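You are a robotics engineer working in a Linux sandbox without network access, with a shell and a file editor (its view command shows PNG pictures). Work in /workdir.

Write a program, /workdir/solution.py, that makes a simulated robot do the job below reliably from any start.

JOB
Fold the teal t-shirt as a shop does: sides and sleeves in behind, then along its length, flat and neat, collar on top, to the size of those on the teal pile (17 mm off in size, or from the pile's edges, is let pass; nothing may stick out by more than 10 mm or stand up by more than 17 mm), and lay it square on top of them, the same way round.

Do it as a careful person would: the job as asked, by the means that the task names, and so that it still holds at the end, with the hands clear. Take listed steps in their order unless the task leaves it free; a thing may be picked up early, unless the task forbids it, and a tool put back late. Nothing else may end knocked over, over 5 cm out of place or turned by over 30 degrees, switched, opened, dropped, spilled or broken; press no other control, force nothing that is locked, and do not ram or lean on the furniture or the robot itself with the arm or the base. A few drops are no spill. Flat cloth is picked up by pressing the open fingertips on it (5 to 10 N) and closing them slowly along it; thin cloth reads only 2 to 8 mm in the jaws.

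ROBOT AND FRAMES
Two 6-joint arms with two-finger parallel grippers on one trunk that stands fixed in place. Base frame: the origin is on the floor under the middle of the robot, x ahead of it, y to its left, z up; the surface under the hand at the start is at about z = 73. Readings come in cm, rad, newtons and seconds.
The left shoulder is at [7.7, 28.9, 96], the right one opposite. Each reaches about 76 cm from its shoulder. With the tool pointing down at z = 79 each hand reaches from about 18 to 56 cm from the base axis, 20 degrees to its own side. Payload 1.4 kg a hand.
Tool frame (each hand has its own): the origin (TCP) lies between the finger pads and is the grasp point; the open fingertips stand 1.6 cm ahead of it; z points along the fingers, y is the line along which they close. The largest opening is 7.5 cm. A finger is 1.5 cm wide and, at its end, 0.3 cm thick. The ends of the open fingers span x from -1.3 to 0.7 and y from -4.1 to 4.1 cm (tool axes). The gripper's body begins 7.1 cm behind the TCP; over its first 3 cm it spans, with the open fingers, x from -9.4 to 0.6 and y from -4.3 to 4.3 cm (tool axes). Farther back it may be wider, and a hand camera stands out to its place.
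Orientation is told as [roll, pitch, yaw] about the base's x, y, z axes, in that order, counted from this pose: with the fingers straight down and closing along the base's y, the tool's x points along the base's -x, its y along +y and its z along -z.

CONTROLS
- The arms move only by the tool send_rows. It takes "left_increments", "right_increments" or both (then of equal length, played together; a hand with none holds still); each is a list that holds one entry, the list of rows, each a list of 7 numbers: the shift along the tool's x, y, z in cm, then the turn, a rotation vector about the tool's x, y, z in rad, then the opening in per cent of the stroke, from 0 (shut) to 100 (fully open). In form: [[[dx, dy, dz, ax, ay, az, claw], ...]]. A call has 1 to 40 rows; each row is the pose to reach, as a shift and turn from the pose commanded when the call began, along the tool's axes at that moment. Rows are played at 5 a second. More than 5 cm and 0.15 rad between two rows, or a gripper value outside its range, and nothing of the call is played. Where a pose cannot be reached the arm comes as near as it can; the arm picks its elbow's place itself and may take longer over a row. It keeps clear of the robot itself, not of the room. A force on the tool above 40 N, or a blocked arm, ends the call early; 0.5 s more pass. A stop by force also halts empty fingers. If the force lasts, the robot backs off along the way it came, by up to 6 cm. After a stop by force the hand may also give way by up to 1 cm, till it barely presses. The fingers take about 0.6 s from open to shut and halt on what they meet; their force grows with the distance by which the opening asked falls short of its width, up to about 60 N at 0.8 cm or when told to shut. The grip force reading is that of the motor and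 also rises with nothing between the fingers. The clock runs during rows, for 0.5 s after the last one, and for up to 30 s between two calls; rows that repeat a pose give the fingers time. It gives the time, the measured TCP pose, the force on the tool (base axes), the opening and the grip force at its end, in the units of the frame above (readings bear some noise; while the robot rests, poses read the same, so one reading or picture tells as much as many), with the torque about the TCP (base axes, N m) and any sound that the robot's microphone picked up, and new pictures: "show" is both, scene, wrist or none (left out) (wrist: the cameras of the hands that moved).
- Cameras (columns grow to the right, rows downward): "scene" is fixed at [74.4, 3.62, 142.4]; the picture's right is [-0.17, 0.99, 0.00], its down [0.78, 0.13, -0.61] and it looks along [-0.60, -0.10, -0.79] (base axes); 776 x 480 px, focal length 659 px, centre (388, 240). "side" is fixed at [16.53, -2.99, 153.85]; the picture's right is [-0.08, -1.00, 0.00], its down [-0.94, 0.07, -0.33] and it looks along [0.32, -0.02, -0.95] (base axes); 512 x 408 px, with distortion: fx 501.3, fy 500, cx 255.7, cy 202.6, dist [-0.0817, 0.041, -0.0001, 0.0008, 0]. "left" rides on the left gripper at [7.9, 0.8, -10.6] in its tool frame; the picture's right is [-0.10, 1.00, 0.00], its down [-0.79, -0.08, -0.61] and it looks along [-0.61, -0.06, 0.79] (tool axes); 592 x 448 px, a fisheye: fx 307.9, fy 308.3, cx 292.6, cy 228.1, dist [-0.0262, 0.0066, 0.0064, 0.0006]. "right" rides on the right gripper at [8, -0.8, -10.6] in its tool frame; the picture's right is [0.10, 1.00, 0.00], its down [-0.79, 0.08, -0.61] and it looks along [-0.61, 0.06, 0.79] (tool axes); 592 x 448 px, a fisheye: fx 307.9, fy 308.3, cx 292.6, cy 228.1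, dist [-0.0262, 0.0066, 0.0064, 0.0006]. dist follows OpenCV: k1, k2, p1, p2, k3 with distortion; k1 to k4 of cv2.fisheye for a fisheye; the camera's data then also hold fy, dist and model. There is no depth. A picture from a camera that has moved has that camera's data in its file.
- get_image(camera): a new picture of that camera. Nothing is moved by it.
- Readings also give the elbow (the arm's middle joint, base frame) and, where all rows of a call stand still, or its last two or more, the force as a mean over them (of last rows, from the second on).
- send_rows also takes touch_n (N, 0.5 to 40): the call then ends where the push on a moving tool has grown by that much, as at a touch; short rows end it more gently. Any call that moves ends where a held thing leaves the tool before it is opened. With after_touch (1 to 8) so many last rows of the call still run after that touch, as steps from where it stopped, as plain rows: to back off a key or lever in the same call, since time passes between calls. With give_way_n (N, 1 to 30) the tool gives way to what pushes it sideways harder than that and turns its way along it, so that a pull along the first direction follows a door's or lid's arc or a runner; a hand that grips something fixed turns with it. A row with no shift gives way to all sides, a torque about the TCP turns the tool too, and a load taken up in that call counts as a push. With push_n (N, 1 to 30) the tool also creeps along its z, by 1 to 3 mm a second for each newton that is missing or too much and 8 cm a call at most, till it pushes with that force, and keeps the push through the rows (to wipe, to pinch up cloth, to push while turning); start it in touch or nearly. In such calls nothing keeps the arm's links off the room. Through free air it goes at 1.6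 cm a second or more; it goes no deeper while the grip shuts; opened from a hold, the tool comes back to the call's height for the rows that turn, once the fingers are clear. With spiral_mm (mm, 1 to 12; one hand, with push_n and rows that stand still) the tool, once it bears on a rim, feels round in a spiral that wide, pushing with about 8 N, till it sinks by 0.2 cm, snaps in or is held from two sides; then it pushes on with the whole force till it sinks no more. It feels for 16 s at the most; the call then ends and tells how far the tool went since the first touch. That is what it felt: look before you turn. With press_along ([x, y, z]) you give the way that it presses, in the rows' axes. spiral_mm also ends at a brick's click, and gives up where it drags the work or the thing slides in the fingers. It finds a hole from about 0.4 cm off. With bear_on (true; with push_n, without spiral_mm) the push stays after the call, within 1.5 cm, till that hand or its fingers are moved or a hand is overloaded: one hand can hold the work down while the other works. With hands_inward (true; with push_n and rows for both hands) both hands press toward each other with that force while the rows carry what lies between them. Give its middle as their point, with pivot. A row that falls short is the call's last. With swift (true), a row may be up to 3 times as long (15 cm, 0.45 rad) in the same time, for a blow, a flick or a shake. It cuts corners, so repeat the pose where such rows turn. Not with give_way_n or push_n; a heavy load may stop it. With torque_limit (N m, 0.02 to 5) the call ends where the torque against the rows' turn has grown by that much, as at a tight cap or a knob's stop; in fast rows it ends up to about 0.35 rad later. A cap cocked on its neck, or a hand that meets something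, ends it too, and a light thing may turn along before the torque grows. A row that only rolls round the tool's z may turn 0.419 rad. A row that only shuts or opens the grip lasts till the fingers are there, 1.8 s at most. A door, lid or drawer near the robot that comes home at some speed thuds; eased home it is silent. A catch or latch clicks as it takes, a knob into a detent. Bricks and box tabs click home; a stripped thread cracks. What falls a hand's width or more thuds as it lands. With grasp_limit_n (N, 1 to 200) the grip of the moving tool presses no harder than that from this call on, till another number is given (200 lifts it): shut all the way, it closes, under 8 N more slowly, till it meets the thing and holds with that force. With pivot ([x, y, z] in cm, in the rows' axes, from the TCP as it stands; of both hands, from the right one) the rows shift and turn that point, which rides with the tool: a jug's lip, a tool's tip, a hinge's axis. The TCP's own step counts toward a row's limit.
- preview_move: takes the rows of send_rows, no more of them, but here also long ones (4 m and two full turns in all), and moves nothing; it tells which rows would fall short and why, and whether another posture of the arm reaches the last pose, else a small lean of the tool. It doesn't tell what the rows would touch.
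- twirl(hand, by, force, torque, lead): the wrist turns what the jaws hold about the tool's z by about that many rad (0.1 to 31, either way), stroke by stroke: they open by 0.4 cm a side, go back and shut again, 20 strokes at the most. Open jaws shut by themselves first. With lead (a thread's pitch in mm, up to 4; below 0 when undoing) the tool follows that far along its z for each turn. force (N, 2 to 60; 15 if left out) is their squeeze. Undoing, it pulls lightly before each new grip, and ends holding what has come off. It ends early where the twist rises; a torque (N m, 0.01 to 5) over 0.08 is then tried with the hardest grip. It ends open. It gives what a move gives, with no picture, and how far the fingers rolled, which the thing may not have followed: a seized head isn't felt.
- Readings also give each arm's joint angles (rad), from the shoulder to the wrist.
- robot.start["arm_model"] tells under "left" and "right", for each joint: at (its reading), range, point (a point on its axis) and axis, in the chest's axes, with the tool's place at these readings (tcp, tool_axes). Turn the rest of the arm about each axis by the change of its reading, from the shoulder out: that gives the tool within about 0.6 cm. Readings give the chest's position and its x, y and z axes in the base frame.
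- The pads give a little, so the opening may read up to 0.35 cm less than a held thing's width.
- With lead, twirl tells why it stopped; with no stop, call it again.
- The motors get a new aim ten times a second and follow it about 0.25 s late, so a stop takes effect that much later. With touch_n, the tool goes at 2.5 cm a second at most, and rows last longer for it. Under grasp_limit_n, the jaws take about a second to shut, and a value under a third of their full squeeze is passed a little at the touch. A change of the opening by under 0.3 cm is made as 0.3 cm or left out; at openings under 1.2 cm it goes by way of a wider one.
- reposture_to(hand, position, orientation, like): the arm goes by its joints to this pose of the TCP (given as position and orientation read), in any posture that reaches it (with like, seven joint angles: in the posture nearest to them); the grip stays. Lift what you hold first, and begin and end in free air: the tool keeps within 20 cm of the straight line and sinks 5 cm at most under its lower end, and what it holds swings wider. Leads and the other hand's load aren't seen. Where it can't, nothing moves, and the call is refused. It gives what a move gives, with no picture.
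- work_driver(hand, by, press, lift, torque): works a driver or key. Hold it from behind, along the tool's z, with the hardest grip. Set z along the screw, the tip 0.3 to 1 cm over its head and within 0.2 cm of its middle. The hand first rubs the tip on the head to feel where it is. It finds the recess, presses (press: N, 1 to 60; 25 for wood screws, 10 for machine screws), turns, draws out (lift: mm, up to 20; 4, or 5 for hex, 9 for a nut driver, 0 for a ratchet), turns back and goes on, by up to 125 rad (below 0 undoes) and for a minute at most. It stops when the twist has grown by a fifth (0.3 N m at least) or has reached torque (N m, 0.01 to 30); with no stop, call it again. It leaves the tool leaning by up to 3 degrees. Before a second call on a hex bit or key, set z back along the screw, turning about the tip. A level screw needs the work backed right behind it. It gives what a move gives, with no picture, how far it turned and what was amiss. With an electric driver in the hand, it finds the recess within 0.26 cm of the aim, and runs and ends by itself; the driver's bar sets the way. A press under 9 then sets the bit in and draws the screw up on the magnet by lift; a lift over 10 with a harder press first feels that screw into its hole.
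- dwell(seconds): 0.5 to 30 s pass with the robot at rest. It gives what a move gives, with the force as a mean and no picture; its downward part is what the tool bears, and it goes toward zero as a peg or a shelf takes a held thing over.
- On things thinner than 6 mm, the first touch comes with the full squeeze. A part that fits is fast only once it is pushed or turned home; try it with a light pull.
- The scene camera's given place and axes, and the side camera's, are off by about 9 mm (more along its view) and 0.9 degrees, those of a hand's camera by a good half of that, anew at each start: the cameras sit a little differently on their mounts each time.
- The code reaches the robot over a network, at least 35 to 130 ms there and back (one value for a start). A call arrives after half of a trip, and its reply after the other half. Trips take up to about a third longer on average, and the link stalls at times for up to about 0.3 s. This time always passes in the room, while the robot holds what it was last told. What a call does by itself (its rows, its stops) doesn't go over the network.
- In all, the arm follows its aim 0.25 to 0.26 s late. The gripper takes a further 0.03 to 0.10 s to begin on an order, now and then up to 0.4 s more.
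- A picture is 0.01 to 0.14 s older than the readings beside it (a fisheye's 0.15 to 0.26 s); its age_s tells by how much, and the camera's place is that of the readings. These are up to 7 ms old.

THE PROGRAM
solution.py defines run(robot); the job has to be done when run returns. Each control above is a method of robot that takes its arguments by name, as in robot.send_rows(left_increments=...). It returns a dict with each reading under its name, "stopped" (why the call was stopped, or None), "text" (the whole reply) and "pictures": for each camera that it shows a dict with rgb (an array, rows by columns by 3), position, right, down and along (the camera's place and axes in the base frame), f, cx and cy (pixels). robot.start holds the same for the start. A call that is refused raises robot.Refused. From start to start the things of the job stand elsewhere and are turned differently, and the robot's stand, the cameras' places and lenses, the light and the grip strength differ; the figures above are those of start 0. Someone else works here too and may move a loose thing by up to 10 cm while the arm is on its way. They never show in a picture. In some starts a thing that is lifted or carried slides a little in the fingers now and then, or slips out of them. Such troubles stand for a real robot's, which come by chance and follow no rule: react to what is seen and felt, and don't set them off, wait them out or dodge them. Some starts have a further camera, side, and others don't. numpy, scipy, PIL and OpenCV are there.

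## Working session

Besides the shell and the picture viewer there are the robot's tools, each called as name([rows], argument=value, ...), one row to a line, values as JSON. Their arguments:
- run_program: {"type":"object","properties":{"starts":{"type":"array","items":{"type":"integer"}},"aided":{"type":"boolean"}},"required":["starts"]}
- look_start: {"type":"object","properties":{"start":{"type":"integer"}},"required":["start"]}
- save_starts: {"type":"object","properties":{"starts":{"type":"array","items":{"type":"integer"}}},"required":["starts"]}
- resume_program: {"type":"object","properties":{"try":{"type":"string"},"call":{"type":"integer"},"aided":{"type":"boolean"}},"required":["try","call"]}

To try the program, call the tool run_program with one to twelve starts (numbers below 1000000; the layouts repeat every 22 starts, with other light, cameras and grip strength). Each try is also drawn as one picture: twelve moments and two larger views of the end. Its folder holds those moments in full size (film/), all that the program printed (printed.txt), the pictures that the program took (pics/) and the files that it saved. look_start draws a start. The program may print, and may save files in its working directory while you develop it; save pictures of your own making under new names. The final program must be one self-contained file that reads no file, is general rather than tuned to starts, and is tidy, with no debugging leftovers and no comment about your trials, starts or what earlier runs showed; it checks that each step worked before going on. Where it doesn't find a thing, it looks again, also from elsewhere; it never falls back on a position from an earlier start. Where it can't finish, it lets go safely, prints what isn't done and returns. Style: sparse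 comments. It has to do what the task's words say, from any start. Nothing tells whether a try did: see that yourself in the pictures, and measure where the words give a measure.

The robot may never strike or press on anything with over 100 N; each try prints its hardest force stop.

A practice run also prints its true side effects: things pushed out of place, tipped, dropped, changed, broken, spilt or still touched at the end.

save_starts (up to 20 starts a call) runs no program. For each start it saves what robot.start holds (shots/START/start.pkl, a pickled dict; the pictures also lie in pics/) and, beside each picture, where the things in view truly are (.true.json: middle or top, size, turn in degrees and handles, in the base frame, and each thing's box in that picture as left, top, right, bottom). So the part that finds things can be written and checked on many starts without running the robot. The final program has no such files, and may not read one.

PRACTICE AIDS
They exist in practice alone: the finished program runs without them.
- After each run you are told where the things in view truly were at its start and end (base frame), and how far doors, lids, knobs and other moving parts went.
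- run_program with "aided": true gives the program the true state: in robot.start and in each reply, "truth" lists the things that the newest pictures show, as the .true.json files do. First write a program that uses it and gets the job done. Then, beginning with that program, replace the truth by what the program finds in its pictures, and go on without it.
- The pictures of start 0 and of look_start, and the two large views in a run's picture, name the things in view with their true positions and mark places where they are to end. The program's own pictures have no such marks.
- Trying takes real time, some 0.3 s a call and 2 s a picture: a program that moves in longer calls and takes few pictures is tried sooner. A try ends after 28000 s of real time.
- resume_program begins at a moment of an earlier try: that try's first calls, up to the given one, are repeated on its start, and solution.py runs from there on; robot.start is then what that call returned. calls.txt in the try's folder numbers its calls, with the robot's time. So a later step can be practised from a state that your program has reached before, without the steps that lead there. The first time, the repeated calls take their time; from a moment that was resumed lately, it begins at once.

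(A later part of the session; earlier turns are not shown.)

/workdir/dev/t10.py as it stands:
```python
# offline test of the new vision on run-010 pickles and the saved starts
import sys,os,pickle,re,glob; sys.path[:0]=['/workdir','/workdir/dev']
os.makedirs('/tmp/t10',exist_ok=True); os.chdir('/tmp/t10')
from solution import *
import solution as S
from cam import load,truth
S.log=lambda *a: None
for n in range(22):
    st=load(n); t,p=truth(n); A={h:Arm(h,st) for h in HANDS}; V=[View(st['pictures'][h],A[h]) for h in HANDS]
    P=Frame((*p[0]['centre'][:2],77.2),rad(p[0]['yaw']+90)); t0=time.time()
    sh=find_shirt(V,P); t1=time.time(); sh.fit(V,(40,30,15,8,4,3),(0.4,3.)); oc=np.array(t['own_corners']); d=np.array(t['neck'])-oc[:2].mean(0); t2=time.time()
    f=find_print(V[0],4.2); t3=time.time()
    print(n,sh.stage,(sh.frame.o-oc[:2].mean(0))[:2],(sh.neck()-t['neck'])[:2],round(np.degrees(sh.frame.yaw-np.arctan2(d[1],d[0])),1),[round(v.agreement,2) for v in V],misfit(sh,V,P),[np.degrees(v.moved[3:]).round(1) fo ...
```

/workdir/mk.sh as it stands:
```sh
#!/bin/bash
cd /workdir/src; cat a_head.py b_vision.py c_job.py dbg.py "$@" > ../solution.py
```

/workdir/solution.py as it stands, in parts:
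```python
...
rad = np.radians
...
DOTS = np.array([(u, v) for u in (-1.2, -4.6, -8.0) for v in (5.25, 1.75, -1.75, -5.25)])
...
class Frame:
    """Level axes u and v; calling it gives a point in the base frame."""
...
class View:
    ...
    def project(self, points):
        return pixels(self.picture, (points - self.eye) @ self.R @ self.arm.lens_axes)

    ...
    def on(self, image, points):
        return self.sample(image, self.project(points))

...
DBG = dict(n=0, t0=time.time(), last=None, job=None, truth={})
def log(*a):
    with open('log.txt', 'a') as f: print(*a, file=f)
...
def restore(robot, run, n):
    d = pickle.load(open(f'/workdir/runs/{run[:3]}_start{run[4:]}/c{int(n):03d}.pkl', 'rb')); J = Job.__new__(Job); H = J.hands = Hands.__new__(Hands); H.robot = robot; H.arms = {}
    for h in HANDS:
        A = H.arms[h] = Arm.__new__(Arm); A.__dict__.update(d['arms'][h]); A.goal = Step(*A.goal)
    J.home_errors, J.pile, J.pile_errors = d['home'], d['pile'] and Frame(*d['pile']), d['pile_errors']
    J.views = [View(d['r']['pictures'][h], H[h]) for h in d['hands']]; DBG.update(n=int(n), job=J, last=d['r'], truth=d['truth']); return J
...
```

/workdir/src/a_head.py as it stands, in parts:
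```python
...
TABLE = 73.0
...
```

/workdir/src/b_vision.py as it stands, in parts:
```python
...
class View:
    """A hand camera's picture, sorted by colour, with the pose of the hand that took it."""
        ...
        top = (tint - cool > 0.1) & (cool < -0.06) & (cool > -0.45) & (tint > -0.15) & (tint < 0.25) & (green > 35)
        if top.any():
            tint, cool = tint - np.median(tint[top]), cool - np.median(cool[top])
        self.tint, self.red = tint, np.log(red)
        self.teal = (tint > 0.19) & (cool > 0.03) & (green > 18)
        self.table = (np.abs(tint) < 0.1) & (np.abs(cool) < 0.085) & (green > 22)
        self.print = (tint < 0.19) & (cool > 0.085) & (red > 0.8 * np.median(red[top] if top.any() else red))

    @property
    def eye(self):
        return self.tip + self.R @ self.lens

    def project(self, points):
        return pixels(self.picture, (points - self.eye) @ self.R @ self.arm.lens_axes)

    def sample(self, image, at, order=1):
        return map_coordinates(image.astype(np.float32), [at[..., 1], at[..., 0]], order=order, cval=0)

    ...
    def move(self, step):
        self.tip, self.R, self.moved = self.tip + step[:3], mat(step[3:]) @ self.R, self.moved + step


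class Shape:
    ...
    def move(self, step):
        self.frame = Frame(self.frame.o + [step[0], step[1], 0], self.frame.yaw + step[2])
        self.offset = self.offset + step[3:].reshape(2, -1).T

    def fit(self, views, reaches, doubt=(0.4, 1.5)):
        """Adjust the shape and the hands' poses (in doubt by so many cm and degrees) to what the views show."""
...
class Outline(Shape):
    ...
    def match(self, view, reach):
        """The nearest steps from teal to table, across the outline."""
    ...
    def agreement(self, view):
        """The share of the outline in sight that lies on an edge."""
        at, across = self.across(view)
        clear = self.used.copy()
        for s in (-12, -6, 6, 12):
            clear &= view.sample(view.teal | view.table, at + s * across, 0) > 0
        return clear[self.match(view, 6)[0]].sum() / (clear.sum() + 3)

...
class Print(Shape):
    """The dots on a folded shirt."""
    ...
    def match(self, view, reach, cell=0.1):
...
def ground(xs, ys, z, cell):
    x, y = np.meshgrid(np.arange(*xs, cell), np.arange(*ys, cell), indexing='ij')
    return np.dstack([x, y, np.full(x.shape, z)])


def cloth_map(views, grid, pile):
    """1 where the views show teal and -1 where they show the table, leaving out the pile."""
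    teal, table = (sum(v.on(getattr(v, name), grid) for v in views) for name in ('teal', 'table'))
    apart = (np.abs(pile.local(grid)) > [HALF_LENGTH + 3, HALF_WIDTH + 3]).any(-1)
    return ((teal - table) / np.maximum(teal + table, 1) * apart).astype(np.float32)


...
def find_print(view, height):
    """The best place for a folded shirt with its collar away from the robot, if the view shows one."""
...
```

```bash
cd /workdir; for s in 0 3 4 6 8 9 11 12 15 16 19 21; do echo == $s; grep -A5 "FIT survey" runs/020_start$s/log.txt | grep -v "^#\|^    l"; grep "SETBACK\|reach\|misfit\|neck err\|stopped" runs/020_start$s/log.txt | cut -c1-150; done; cat runs/020_start8/log.txt | head -40; python3 dev/pp.py 4 440 020_8,020_9 find_pile:0/l,find_pile/l,go_home/lr,survey:0/l,survey:1/l,survey:2/l,experiment:2/l
```

```text
== 0
  FIT survey print [44.17 37.2  77.2 ] -17.5 cpu 0.19
      view [ 0.03 -0.02  0.29] [ 1.4 -0.1 -0.3] agree 1.0
      view [-0.09  0.    0.29] [1.6 0.1 0.7] agree 0.58
      view [0.05 0.02 0.42] [ 0.8 -0.8 -0.1] agree 0.67
      pile true in fit [-0.33 -0.53] -0.5
      neck err [ 0.27 -0.02] corners [[-0.4, -16.5], [-0.3, 16.8], [34.4, 25.3], [34.3, -25.2]]
      misfit 0.0
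      neck err [0.42 0.19] corners [[-0.6, -16.5], [-0.3, 16.8], [34.4, 25.1], [34.1, -25.4]]
      misfit 0.0
== 3
  FIT survey print [32.67 32.41 77.2 ] 8.1 cpu 0.24
      view [ 0.09 -0.06  0.27] [ 0.1 -0.1 -0.3] agree 0.83
      view [-0.06  0.    0.32] [1.3 0.3 0.8] agree 0.58
      view [-0.03  0.06  0.34] [-1.1 -0.1  0.1] agree 0.75
      pile true in fit [-0.72 -0.31] -0.1
      neck err [ 0.3  -0.25] corners [[-0.3, -16.2], [-0.3, 17.1], [34.4, 25.6], [34.3, -24.8]]
      misfit 0.0
      neck err [ 0.21 -0.27] corners [[-0.3, -16.2], [-0.2, 17.1], [34.5, 25.6], [34.4, -24.8]]
      misfit 0.0
== 4
  FIT survey print [40.19 60.82 77.2 ] 18.3 cpu 0.22
      view [ 0.04 -0.03  0.38] [-0.2  1.1 -0.3] agree 1.0
      view [-0.08 -0.08  0.27] [1.1 0.6 0.4] agree 0.67
      view [0.04 0.12 0.45] [0.4 0.1 0.5] agree 0.83
      pile true in fit [-0.25 -0.46] -0.3
      neck err [ 0.68 -0.11] corners [[-0.5, -17.1], [-0.8, 16.1], [33.7, 25.1], [34.2, -25.4]]
      misfit 0.0
      neck err [0.67 0.21] corners [[-0.5, -17.1], [-0.6, 16.1], [33.9, 24.8], [34.1, -25.6]]
      misfit 0.0
== 6
  FIT survey print [48.11 41.29 77.2 ] 13.1 cpu 0.22
      view [0.07 0.02 0.3 ] [ 1.5 -0.1 -0.5] agree 1.0
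      view [ 0.01 -0.03  0.17] [ 1.7 -0.   0. ] agree 0.67
      view [-0.09  0.    0.25] [-0.3 -0.5  0.5] agree 0.83
      pile true in fit [-1.18  0.29] -1.1
      neck err [0.05 0.43] corners [[-0.2, -16.8], [-0.0, 16.5], [34.7, 24.8], [34.4, -25.6]]
      misfit 0.0
      neck err [0.14 0.56] corners [[-0.3, -16.9], [-0.0, 16.4], [34.7, 24.7], [34.3, -25.8]]
      misfit 0.0
== 8
  FIT survey print [39.18 30.57 77.2 ] 8.3 cpu 0.16
      view [ 0.14 -0.05  0.48] [ 1.  -0.  -0.2] agree 1.0
      view [-0.1  -0.06  0.41] [2.2 1.  0.6] agree 0.75
      view [-0.04  0.11  0.55] [-0.5 -0.6  0.3] agree 0.83
      pile true in fit [-0.32 -0.22] -1.3
      neck err [ 0.48 -0.35] corners [[-0.4, -16.4], [-0.6, 16.9], [34.0, 25.6], [34.2, -24.8]]
      misfit 0.0
      neck err [ 0.39 -0.41] corners [[-0.4, -16.3], [-0.5, 17.0], [34.1, 25.7], [34.3, -24.7]]
      misfit 0.0
== 9
  FIT survey print [31.31 44.13 77.2 ] 5.8 cpu 0.21
      view [ 0.07 -0.06  0.38] [ 0.3 -0.   0. ] agree 1.0
      view [-0.01 -0.14  0.42] [-0.   0.3  0.2] agree 0.83
      view [-0.06  0.21  0.44] [-1.2 -0.6  0.4] agree 0.92
      pile true in fit [-0.43  0.82] -0.8
      neck err [0.62 0.08] corners [[-0.5, -17.1], [-0.8, 16.2], [33.7, 25.1], [34.2, -25.3]]
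      misfit 0.0
      neck err [0.44 0.32] corners [[-0.5, -17.1], [-0.6, 16.2], [34.0, 24.9], [34.2, -25.5]]
      misfit 0.0
== 11
  FIT survey print [53.72 47.93 77.2 ] 15.9 cpu 0.18
      view [-0.01 -0.01 -0.05] [-0.6 -0.5 -0.5] agree 1.0
      view [0.01 0.02 0.06] [ 1.8 -0.1  0.3] agree 0.67
      view [ 0.   -0.01  0.18] [1.7 0.  0.1] agree 0.67
      pile true in fit [-0.89 -1.23] -0.9
      neck err [ 0.32 -0.25] corners [[-0.4, -16.0], [-0.2, 17.2], [34.4, 25.6], [34.1, -24.9]]
      misfit 0.0
      neck err [ 0.29 -0.15] corners [[-0.4, -16.0], [-0.2, 17.2], [34.5, 25.5], [34.1, -25.0]]
      misfit 0.0
== 12
  FIT survey print [50.93 47.68 77.2 ] 19.4 cpu 0.21
      view [ 0.13 -0.06  0.48] [-0.2  0.5 -0.3] agree 1.0
      view [-0.04  0.01  0.45] [2.  0.8 0.4] agree 0.67
      view [-0.09  0.04  0.67] [ 0.6 -0.3  0.4] agree 0.75
      pile true in fit [-0.48 -0.98] -0.4
      neck err [ 0.42 -0.5 ] corners [[-0.3, -16.7], [-0.7, 16.6], [33.9, 25.7], [34.5, -24.9]]
      misfit 0.0
      neck err [ 0.38 -0.49] corners [[-0.2, -16.6], [-0.6, 16.7], [34.0, 25.7], [34.5, -24.9]]
      misfit 0.0
== 15
  FIT survey print [50.11 42.43 77.2 ] 9.9 cpu 0.17
      view [ 0.04 -0.04  0.36] [ 0.7  0.7 -0.4] agree 1.0
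      view [-0.05 -0.04  0.22] [1.2 0.2 0.5] agree 0.58
      view [0.02 0.08 0.34] [ 0.2 -0.4  0.3] agree 0.75
      pile true in fit [-1.08  0.26] -0.9
      neck err [0.48 0.02] corners [[-0.6, -16.6], [-0.6, 16.6], [34.1, 25.2], [34.0, -25.2]]
      misfit 0.0
      neck err [0.57 0.  ] corners [[-0.7, -16.5], [-0.6, 16.7], [34.1, 25.2], [33.9, -25.2]]
      misfit 0.0
== 16
  FIT survey print [35.34 35.76 77.2 ] 0.9 cpu 0.20
      view [ 0.11 -0.07  0.35] [ 0.7 -0.5 -0.3] agree 0.92
      view [-0.1  -0.01  0.3 ] [ 0.5 -0.1  0.5] agree 0.75
      view [-0.01  0.08  0.45] [-0.7 -0.7  0.5] agree 0.67
      pile true in fit [-0.84  0.05] -0.9
      neck err [ 0.51 -0.05] corners [[-0.6, -16.4], [-0.4, 17.0], [34.2, 25.3], [33.9, -25.1]]
      misfit 0.0
      neck err [ 0.44 -0.03] corners [[-0.6, -16.3], [-0.3, 17.0], [34.3, 25.3], [33.9, -25.1]]
      misfit 0.0
== 19
  FIT survey print [34.17 48.9  77.2 ] 31.4 cpu 0.18
      view [0.09 0.02 0.42] [ 0.1  0.6 -0.4] agree 1.0
      view [-0.08 -0.13  0.32] [0.5 1.2 0.6] agree 0.75
      view [-0.01  0.11  0.38] [-1.2 -0.7  0.4] agree 0.83
      pile true in fit [0.01 0.34] -0.4
      neck err [0.54 0.03] corners [[-0.4, -17.0], [-0.7, 16.2], [34.0, 25.1], [34.3, -25.4]]
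      misfit 0.0
      neck err [0.57 0.13] corners [[-0.5, -17.0], [-0.7, 16.2], [34.0, 25.0], [34.2, -25.5]]
      misfit 0.0
== 21
  FIT survey print [45.74 47.49 77.2 ] -20.1 cpu 0.18
      view [ 0.06 -0.02  0.34] [ 1.1  0.1 -0.3] agree 0.92
      view [-0.1  -0.1   0.37] [ 1.4 -0.   0.4] agree 0.67
      view [0.04 0.12 0.34] [-1.1 -0.2  0.1] agree 0.67
      pile true in fit [-0.3  -0.73] -0.9
      neck err [0.24 0.01] corners [[-0.3, -16.6], [-0.3, 16.8], [34.4, 25.3], [34.4, -25.2]]
      misfit 0.0
      neck err [0.23 0.05] corners [[-0.2, -16.6], [-0.2, 16.7], [34.4, 25.3], [34.4, -25.2]]
      misfit 0.0
#1 find_pile t=2.9 real=6  
    l [35.9  42.01 98.59] err [-0.1   0.01 -0.41] [-0.3  0.   0.1] F [-7.1, -3.1, -4.4] w 0.0 g 42.4
    T [[24.6, -32.3, 73.2], [24.3, 1.0, 73.2], [58.9, 9.8, 73.3], [59.3, -40.6, 73.3]] [67.9, -15.4, 73.2] top 73.8
#2 find_pile t=4.7 real=12  
    l [42.01 31.65 98.92] err [ 0.01 -0.35 -0.08] [-0.3  0.3 -0.2] F [-8.1, -0.2, -4.1] w 0.0 g 42.6
    T [[24.6, -32.3, 73.2], [24.3, 1.0, 73.2], [58.9, 9.8, 73.3], [59.3, -40.6, 73.3]] [67.9, -15.4, 73.2] top 73.8
#3 find_pile t=7.3 real=17  
    l [31.76 53.95 98.98] err [-0.24 -0.05 -0.02] [-0.1 -0.   0.5] F [-8.5, -5.8, -6.5] w 0.0 g 41.7
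    T [[24.6, -32.3, 73.2], [24.3, 1.0, 73.2], [58.9, 9.8, 73.3], [59.3, -40.6, 73.3]] [67.9, -15.4, 73.2] top 73.8
#4 find_pile t=9.4 real=21  
    l [46.3  49.72 98.82] err [ 0.3  -0.28 -0.18] [-0.3 -0.2 -0.1] F [-10.9, -4.0, -4.6] w 0.0 g 42.4
    T [[24.6, -32.3, 73.2], [24.3, 1.0, 73.2], [58.9, 9.8, 73.3], [59.3, -40.6, 73.3]] [67.9, -15.4, 73.2] top 73.8
#5 find_pile t=11.9 real=26  
    l [27.74 36.03 99.36] err [-0.26  0.03  0.36] [ 0.1 -0.4  0.2] F [4.5, 2.5, 3.2] w 0.0 g 42.4
    T [[24.6, -32.3, 73.2], [24.3, 1.0, 73.2], [58.9, 9.8, 73.3], [59.3, -40.6, 73.3]] [67.9, -15.4, 73.2] top 73.8
  FIT find_pile print [39.61 29.6  77.2 ] 5.6 cpu 0.04
      view [-0.    0.    0.64] [-1.9 -1.1  0. ] agree 1.0
      pile true in fit [-0.64  0.76] 1.4
#6 go_home t=13.9 real=31  
    l [34.76 21.64 98.68] err [-0.24 -0.36 -0.32] [-0.6  0.3 -0.4] F [-7.9, 3.0, -5.4] w 0.0 g 42.7
    r [ 34.96 -21.97  98.87] err [-0.04  0.03 -0.13] [ 0.5  0.3 -0.3] F [-8.3, -4.0, -4.6] w 0.0 g 42.0
    T [[24.6, -32.3, 73.2], [24.3, 1.0, 73.2], [58.9, 9.8, 73.3], [59.3, -40.6, 73.3]] [67.9, -15.4, 73.2] top 73.8
  FIT find_shirt flat [ 24.98 -15.89  73.  ] 0.2 cpu 0.04
      view [ 0.12 -0.02  0.31] [-0.7  0.9  2.2] agree 0.96
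      view [-0.12  0.02  0.2 ] [ 0.1 -2.6  2.9] agree 0.96
      du [-0.  -0.  -0.  -0.  -0.   0.   0.2 -0.1 -0.   0.  -0.1  0.  -0.  -0.   0.1  0.  -0.1  0.  -0.   0.   0.  -0.3  0.1  0.   0.   0.   0.   0.1]
      dv [ 0.  -0.  -0.1 -0.1 -0.1 -0.1  0.1  0.  -0.   0.  -0.   0.   0.   0.  -0.   0.   0.  -0.   0.  -0.  -0.  -0.2 -0.2  0.   0.2  0.2  0.3 -0. ]
      neck err [ 0.48 -0.35] corners [[-0.4, -16.4], [-0.6, 16.9], [34.0, 25.6], [34.2, -24.8]]
      misfit 0.0
#7 survey t=17.6 real=38  
    l [40.35 30.64 98.02] err [-0.14 -0.07 -0.18] [-0.4  0.6  0.1] F [-8.1, -2.2, -3.6] w 0.0 g 42.4
    T [[24.6, -32.3, 73.2], [24.3, 1.0, 73.2], [58.9, 9.8, 73.3], [59.3, -40.6, 73.3]] [67.9, -15.4, 73.2] top 73.8
#8 survey t=19.3 real=42  
    l [34.8  26.91 89.38] err [-0.04 -0.19  0.18] [-0.2 -0.2  0.1] F [6.7, 2.8, 1.2] w 0.0 g 42.0
    T [[24.6, -32.3, 73.2], [24.3, 1.0, 73.2], [58.9, 9.8, 73.3], [59.3, -40.6, 73.3]] [67.9, -15.4, 73.2] top 73.8
#9 survey t=20.8 real=46  
    l [33.12 29.81 82.13] err [-0.41 -0.17 -0.07] [-0.2  0.9 -0.2] F [0.0, -2.0, 3.0] w 0.0 g 42.8
    T [[24.6, -32.3, 73.2], [24.3, 1.0, 73.2], [58.9, 9.8, 73.3], [59.3, -40.6, 73.3]] [67.9, -15.4, 73.2] top 73.8
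  FIT survey print [39.18 30.57 77.2 ] 8.3 cpu 0.16
      view [ 0.14 -0.05  0.48] [ 1.  -0.  -0.2] agree 1.0
```

View /workdir/dev/m.png

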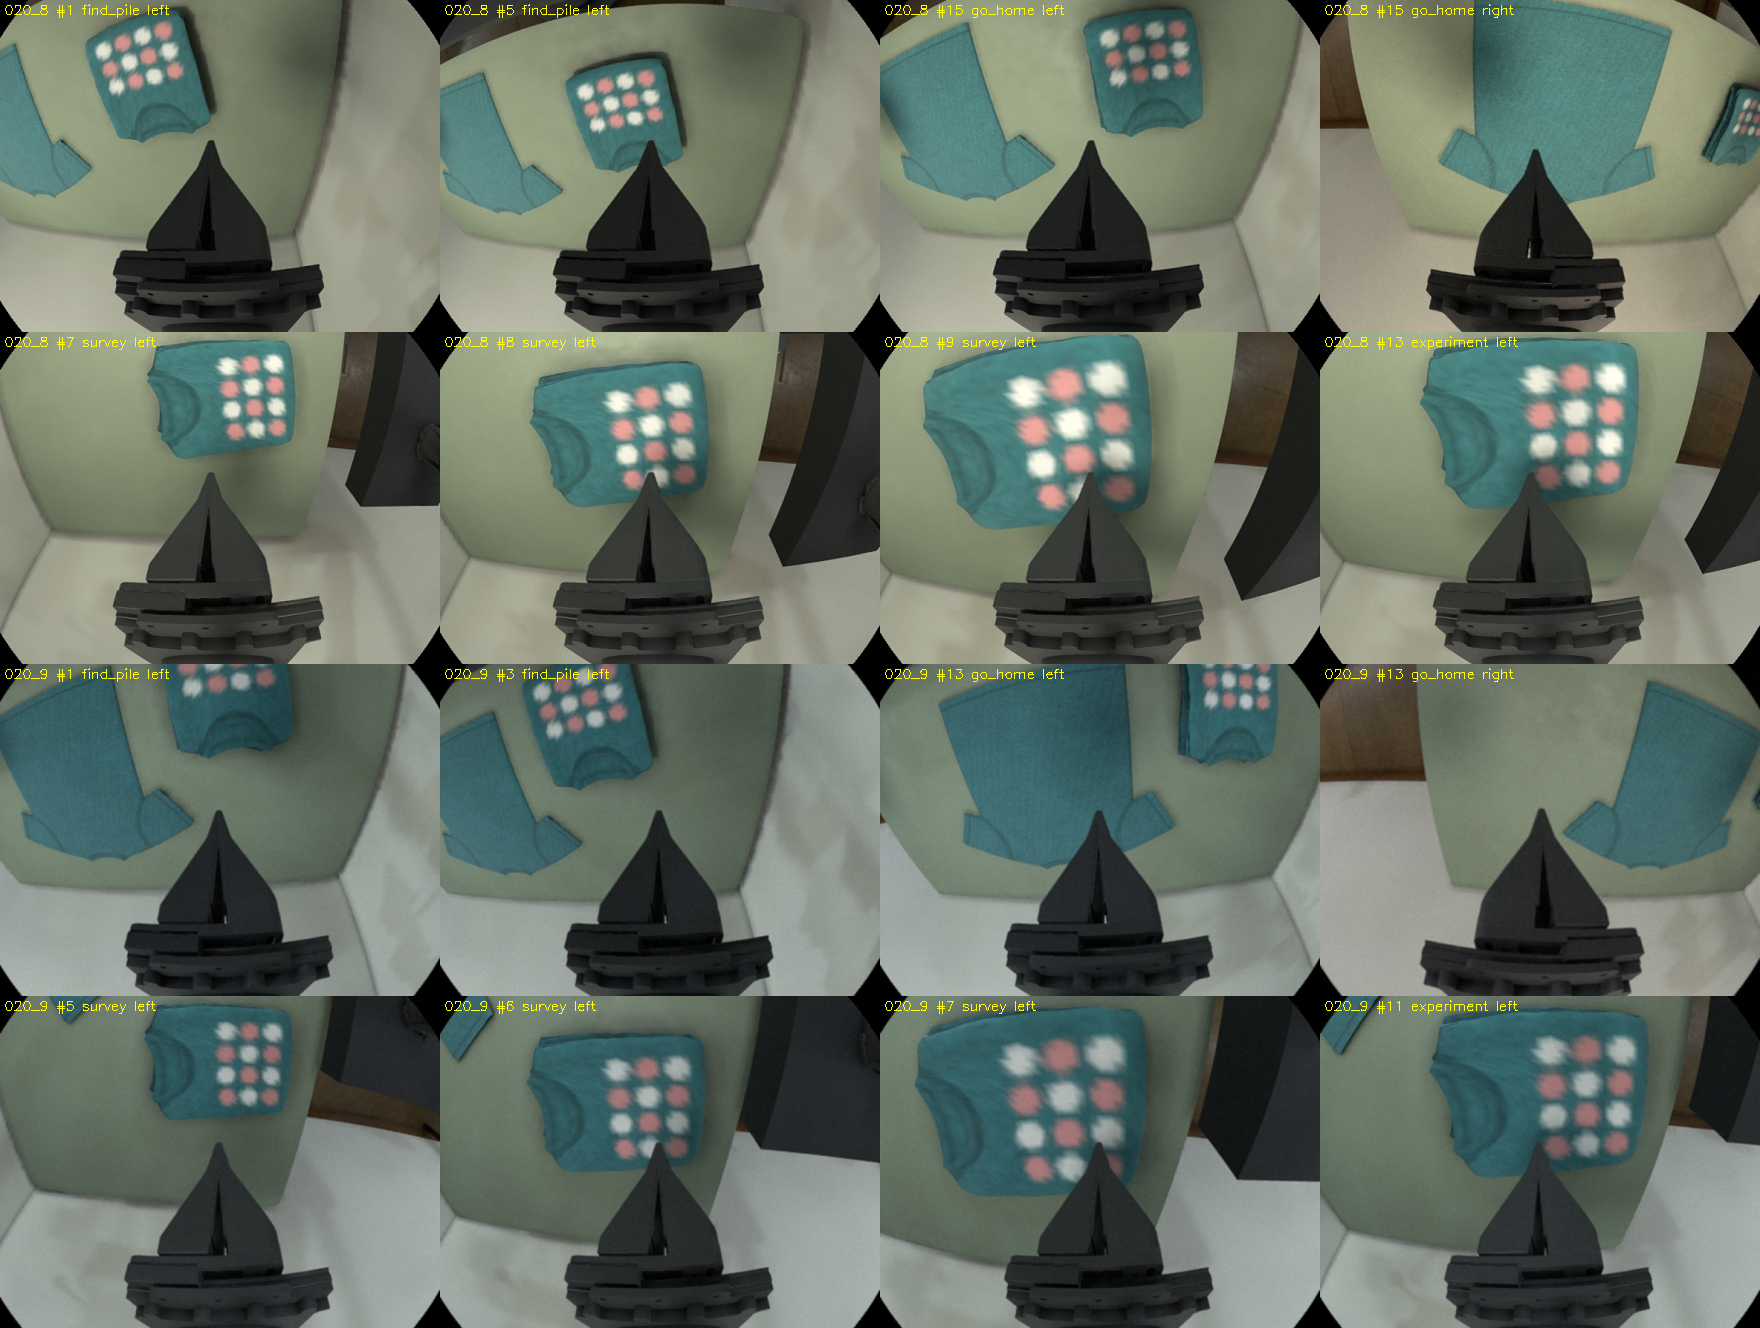

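```bash
cd /workdir; cat > dev/off.py <<'E'
import sys,os,pickle,re,glob; sys.path[:0]=['/workdir','/workdir/dev']
os.makedirs('/tmp/t10',exist_ok=True); os.chdir('/tmp/t10')
from solution import *
import solution as SOL
SOL.log=lambda *a: None
def runs(prefix):
    return [prefix[:3]+'_'+d.split('start')[1] for d in sorted(glob.glob(f'/workdir/runs/{prefix[:3]}_start{prefix[4:] or "*"}'),key=lambda d:int(d.split('start')[1]))]
def path(run): return f'/workdir/runs/{run[:3]}_start{run[4:]}'
def calls(run,tag=None):
    return [int(n) for n,t in re.findall(r'^#(\d+) (\S+)',open(path(run)+'/log.txt').read(),re.M) if tag in(None,t) and os.path.exists(path(run)+f'/c{int(n):03d}.pkl')]
def at(run,n): return restore(None,run,n)
def true_pile():
    p=DBG['truth']['folded teal t-shirt']; return Frame((*p['centre'][:2],77.2),rad(p['yaw']+90))
def ortho(view,F,ur,vr,z=0,k=12):
    U,V=np.meshgrid(np.arange(ur[1],ur[0],-1/k),np.arange(vr[1],vr[0],-1/k),indexing='ij'); q=view.project(F(U,V,z)).astype(np.float32)
    im=cv2.remap(view.picture['rgb'],q[...,0],q[...,1],cv2.INTER_CUBIC)[...,::-1]
    return np.clip(im*(170/np.percentile(view.picture['rgb'],90)),0,255).astype(np.uint8).copy(), (lambda u,v:(int((vr[1]-v)*k),int((ur[1]-u)*k)))
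def sheet(ims,cols,name='m.png'):
    ims=list(ims)+[ims[0]*0]*(-len(ims)%cols); cv2.imwrite('/workdir/dev/'+name,np.vstack([np.hstack(ims[i:i+cols]) for i in range(0,len(ims),cols)]))
E
cat > /tmp/c1.py <<'E'
exec(open('/workdir/dev/off.py').read())
for run in runs('020'):
  for n in calls(run)[:1]:
    J=at(run,n); v=J.views[0]; rgb=cv2.GaussianBlur(v.picture['rgb'].astype(np.float32),(0,0),.8)+3; P=true_pile()
    f=lambda pts:np.median(np.array([v.on(rgb[...,i],pts) for i in range(3)]),1)
    g=lambda c:np.r_[np.log(c[1]/c[0]),np.log(c[2]/c[1]),c[0]].round(2)
    D=P(*DOTS.T); red,green,blue=np.moveaxis(rgb,-1,0); tint,cool=np.log(green/red),np.log(blue/green)
    top = (tint - cool > 0.1) & (cool < -0.06) & (cool > -0.45) & (tint > -0.15) & (tint < 0.25) & (green > 35)
    print(run,'ref',np.median(tint[top]).round(2),np.median(cool[top]).round(2),np.median(red[top]).round(),'table',g(f(P(np.linspace(-5,10,20),-13,-4.2))),'pink',g(f(D[[0,2,5,7]])),'white',g(f(D[[1,3,4,6]])),'teal',g(f(P(3,np.linspace(-6,6,10)))))
E
python3 /tmp/c1.py
```

```text
020_0 ref 0.04 -0.19 134.0 table [  0.04  -0.19 149.27] pink [ -0.32  -0.04 211.  ] white [ -0.    -0.05 213.1 ] teal [ 0.51 -0.01 70.58]
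020_3 ref 0.05 -0.2 111.0 table [  0.05  -0.19 129.31] pink [ -0.34  -0.05 176.34] white [ -0.02  -0.06 189.66] teal [ 0.54 -0.01 57.73]
020_4 ref 0.02 -0.21 118.0 table [  0.02  -0.21 110.93] pink [ -0.32  -0.07 135.44] white [ -0.01  -0.09 152.35] teal [ 0.51 -0.03 48.59]
020_6 ref -0.01 -0.24 118.0 table [  0.    -0.22 121.57] pink [ 0.45 -0.05 63.82] white [ 0.45 -0.05 63.15] teal [ 0.4  -0.06 62.97]
020_8 ref 0.04 -0.14 129.0 table [  0.06  -0.2  138.55] pink [ 0.16 -0.03 98.35] white [  0.25  -0.04 106.04] teal [ 0.54 -0.03 61.22]
020_9 ref 0.12 -0.14 81.0 table [ 0.12 -0.13 90.29] pink [-0.14  0.02 96.34] white [  0.11   0.   107.45] teal [ 0.68  0.06 30.18]
020_11 ref 0.09 -0.16 113.0 table [  0.1   -0.17 124.79] pink [ -0.27  -0.02 175.88] white [  0.03  -0.03 190.11] teal [ 0.54  0.02 61.31]
020_12 ref 0.07 -0.17 138.0 table [  0.08  -0.17 156.89] pink [  0.14  -0.02 111.2 ] white [  0.19  -0.02 120.22] teal [ 0.51  0.   74.72]
020_15 ref -0.09 -0.26 122.0 table [ -0.09  -0.26 125.47] pink [ 0.35 -0.08 60.78] white [ 0.35 -0.08 62.75] teal [ 0.32 -0.08 58.86]
020_16 ref 0.01 -0.23 131.0 table [  0.03  -0.2  141.75] pink [  0.03  -0.05 123.05] white [  0.16  -0.07 117.06] teal [ 0.48 -0.04 69.22]
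020_19 ref -0.0 -0.22 146.0 table [ -0.    -0.21 151.39] pink [ -0.2   -0.05 143.24] white [ -0.01  -0.08 169.2 ] teal [ 0.52 -0.03 44.03]
020_21 ref 0.08 -0.15 134.0 table [  0.07  -0.13 148.6 ] pink [ -0.3   -0.02 195.9 ] white [  0.02  -0.03 202.15] teal [ 0.56  0.02 66.77]
```

```bash
cd /workdir/src; python3 - <<'E'
s=open('b_vision.py').read()
old=s[s.index("        top = (tint - cool > 0.1)"):s.index("    @property\n    def eye")]
new='''        top = ground((20, 76), (-46, 66), TABLE, 0.7)
        t, c, g = (self.on(image, top) for image in (tint, cool, green))
        top = (t - c > 0.1) & (c < -0.06) & (c > -0.45) & (t > -0.2) & (t < 0.25) & (g > 35)
        t, c, g = (np.median(x[top]) for x in (t, c, g)) if top.any() else (0.05, -0.2, 120)
        self.tint, cool, self.red = tint - t, cool - c, np.log(red)
        self.teal = (self.tint > 0.19) & (cool > 0.03) & (green > 18)
        self.table = (np.abs(self.tint) < 0.1) & (np.abs(cool) < 0.085) & (green > 22)
        self.lit = self.table & (green > 0.4 * g)
        self.print = (self.tint < 0.19) & (cool > 0.06) & (red > 0.7 * g)

'''
s=s.replace(old,new).replace("for name in ('teal', 'table'))","for name in ('teal', 'lit'))").replace("view.sample(view.teal | view.table, at + s","view.sample(view.teal | view.lit, at + s")
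open('b_vision.py','w').write(s)
E
../mk.sh; python3 /workdir/dev/t10.py | cut -c1-110 | sed 's/np.float64//g' | awk '{print}' | head -22
cat > /tmp/c2.py <<'E'
exec(open('/workdir/dev/off.py').read())
from scipy.sparse import lil_matrix
obs=[]; VV=[]
for si,run in enumerate(runs('020')):
  for n in calls(run,'survey')+calls(run,'experiment'):
    J=at(run,n); v=J.views[0]; P=true_pile(); f=find_print(v,4.2)
    if not f: print('miss',run,n); continue
    v2=View(v.picture,v.arm); d=Print(f,0.1).fit([v2],(12,8,4,2)); idx,seen,_=d.match(v2,3)
    VV.append((si,v,P,idx[::2],seen[::2],run,n))
N=len(VV); print(N)
def unpack(x): return x[:36].reshape(12,3),x[36:72].reshape(12,3),x[72:].reshape(N,6)
def cam(v,e,s):
    w=copy.copy(v); w.move(e+np.r_[s,0,0,0]); return w
def res(x):
    D,Sh,E=unpack(x); r=[]
    for (si,v,P,idx,seen,*_),e in zip(VV,E): r.append((cam(v,e,Sh[si]).project(P(*D[idx].T))-seen).ravel()/1.0)
    return np.r_[np.concatenate(r),(Sh/0.5).ravel(),(E/np.r_[[0.12]*3,[rad(1.5)]*3]).ravel()]
x0=np.r_[np.c_[DOTS,np.zeros(12)].ravel(),np.zeros(36+6*N)]
m=len(res(x0)); sp=lil_matrix((m,len(x0)),dtype=int); i=0
for k,(si,v,P,idx,*_) in enumerate(VV):
    sp[i:i+2*len(idx),:36]=1; sp[i:i+2*len(idx),36+3*si:39+3*si]=1; sp[i:i+2*len(idx),72+6*k:78+6*k]=1; i+=2*len(idx)
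for j in range(36,len(x0)): sp[i+j-36,j]=1
s=least_squares(res,x0,jac_sparsity=sp,x_scale='jac',loss='soft_l1',max_nfev=60); D,Sh,E=unpack(s.x); print(D,Sh,np.std(s.fun[:i]),E[:,:3].std(0),np.degrees(E[:,3:]).std(0))
ims=[]
for (si,v,P,idx,seen,run,n),e in zip(VV,E):
    if si in(0,5,11) :
        im,px=ortho(cam(v,e,Sh[si]),P,(-14,14),(-12,12),D[:,2].mean(),k=11); cv2.rectangle(im,px(11.45,9.45),px(-11.45,-9.45),(0,255,255),1); ims.append(im)
sheet(ims,7)
E
python3 /tmp/c2.py
```

```text
0 flat [ 0.11 -0.05] [0.09 0.22] 0.4 [(0.97), (0.96)] 0.0 [array([ 2.7, -1.8,  3.7]), arra
1 flat [ 0.34 -0.07] [ 0.31 -0.05] 0.0 [(0.96), (0.97)] 0.0 [array([-0.5, -0.7, -3.2]), ar
2 flat [ 0.53 -0.22] [0.11 0.65] 1.3 [(0.96), (0.95)] 0.0 [array([ 1.5, -0.6, -0.6]), arra
3 flat [ 0.29 -0.58] [ 0.03 -0.27] 0.5 [(0.97), (0.94)] 0.0 [array([3.2, 0.5, 0.2]), array
4 flat [0.14 0.45] [0.07 0.14] -0.4 [(0.96), (0.96)] 0.0 [array([-0.3, -1.7,  0.5]), array
5 flat [ 0.31 -0.02] [0.28 0.1 ] 0.2 [(0.96), (0.97)] 0.0 [array([-0.6, -0.5, -0.6]), arra
6 flat [-0.06  0.74] [-0.16  0.78] 0.0 [(0.96), (0.96)] 0.0 [array([ 1.4, -5.7, -2. ]), ar
7 flat [0.28 0.33] [ 0.18 -0.37] -0.9 [(0.95), (0.96)] 0.0 [array([-0.6,  0.2,  2.4]), arr
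8 flat [ 0.22 -0.18] [ 0.14 -0.53] -0.5 [(0.96), (0.96)] 0.0 [array([0.7, 0.8, 2. ]), arra
9 flat [0.29 0.59] [ 0.23 -0.13] -1.0 [(0.96), (0.96)] 0.0 [array([-1.3, -2.9,  0.3]), arr
10 flat [0.29 0.09] [ 0.18 -0.23] -0.4 [(0.96), (0.96)] 0.0 [array([-0.2, -0. ,  3.6]), ar
11 flat [ 0.49 -0.78] [0.37 0.06] 1.1 [(0.97), (0.94)] 0.0 [array([ 3.7,  0.8, -1. ]), arr
12 flat [ 0.45 -0.31] [ 0.4  -0.99] -0.9 [(0.96), (0.95)] 0.0 [array([-0.5,  1.7, -0.7]), 
13 flat [0.19 0.01] [ 0.17 -0.11] -0.2 [(0.97), (0.96)] 0.0 [array([ 1.9,  1.8, -2. ]), ar
14 flat [ 0.4  -0.12] [0.29 0.21] 0.5 [(0.97), (0.95)] 0.0 [array([-1.4,  2. ,  3. ]), arr
15 flat [0.41 0.6 ] [0.29 0.22] -0.5 [(0.96), (0.96)] 0.0 [array([ 0.5, -4.1, -0.6]), arra
16 flat [0.23 0.17] [0.17 0.24] 0.1 [(0.97), (0.95)] 0.0 [array([ 1.1, -3.6, -1.8]), array
17 flat [ 0.51 -0.46] [0.23 0.76] 1.6 [(0.96), (0.95)] 0.0 [array([-0.9,  0.9, -0.2]), arr
18 flat [ 0.06 -0.19] [-0.09 -0.94] -1.0 [(0.96), (0.96)] 0.0 [array([ 0.6,  3.5, -0.6]), 
19 flat [0.16 0.66] [-0.05 -0.05] -1.0 [(0.96), (0.96)] 0.0 [array([-1.1, -2.1,  1. ]), ar
20 flat [0.29 0.11] [ 0.26 -0.52] -0.8 [(0.96), (0.96)] 0.0 [array([-0.5,  0.7, -0.4]), ar
21 flat [ 0.25 -0.08] [ 0.25 -0.25] -0.2 [(0.97), (0.95)] 0.0 [array([ 0.7, -0.5,  0.1]), 
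miss 020_0 8
miss 020_3 8
miss 020_4 8
miss 020_6 8
miss 020_8 12
miss 020_9 10
miss 020_11 8
miss 020_11 10
miss 020_12 8
miss 020_12 10
miss 020_15 8
miss 020_16 8
miss 020_16 10
miss 020_19 8
miss 020_21 8
miss 020_21 10
68
[[-0.77  5.44 -0.22]
 [-0.53  1.98 -0.73]
 [-0.56 -1.43 -0.84]
 [-0.66 -5.   -0.59]
 [-4.11  5.43 -0.35]
 [-4.05  1.95 -0.8 ]
 [-4.02 -1.46 -0.93]
 [-3.98 -5.   -0.56]
 [-7.57  5.42 -0.41]
 [-7.61  1.98 -0.84]
 [-7.54 -1.53 -0.9 ]
 [-7.41 -5.05 -0.53]] [[ 0.   -0.32 -0.06]
 [-0.09 -0.17  0.01]
 [ 0.3  -0.09 -0.02]
 [-0.51  0.42 -0.1 ]
 [ 0.15  0.02  0.25]
 [ 0.05  0.75  0.09]
 [-0.08 -0.94 -0.46]
 [ 0.24 -0.63  0.25]
 [-0.44  0.49  0.03]
 [-0.27  0.29  0.08]
 [ 0.18  0.69 -0.07]
 [ 0.   -0.48 -0.06]] 0.33654658302837404 [0.05 0.06 0.09] [1.   1.09 0.57]
```

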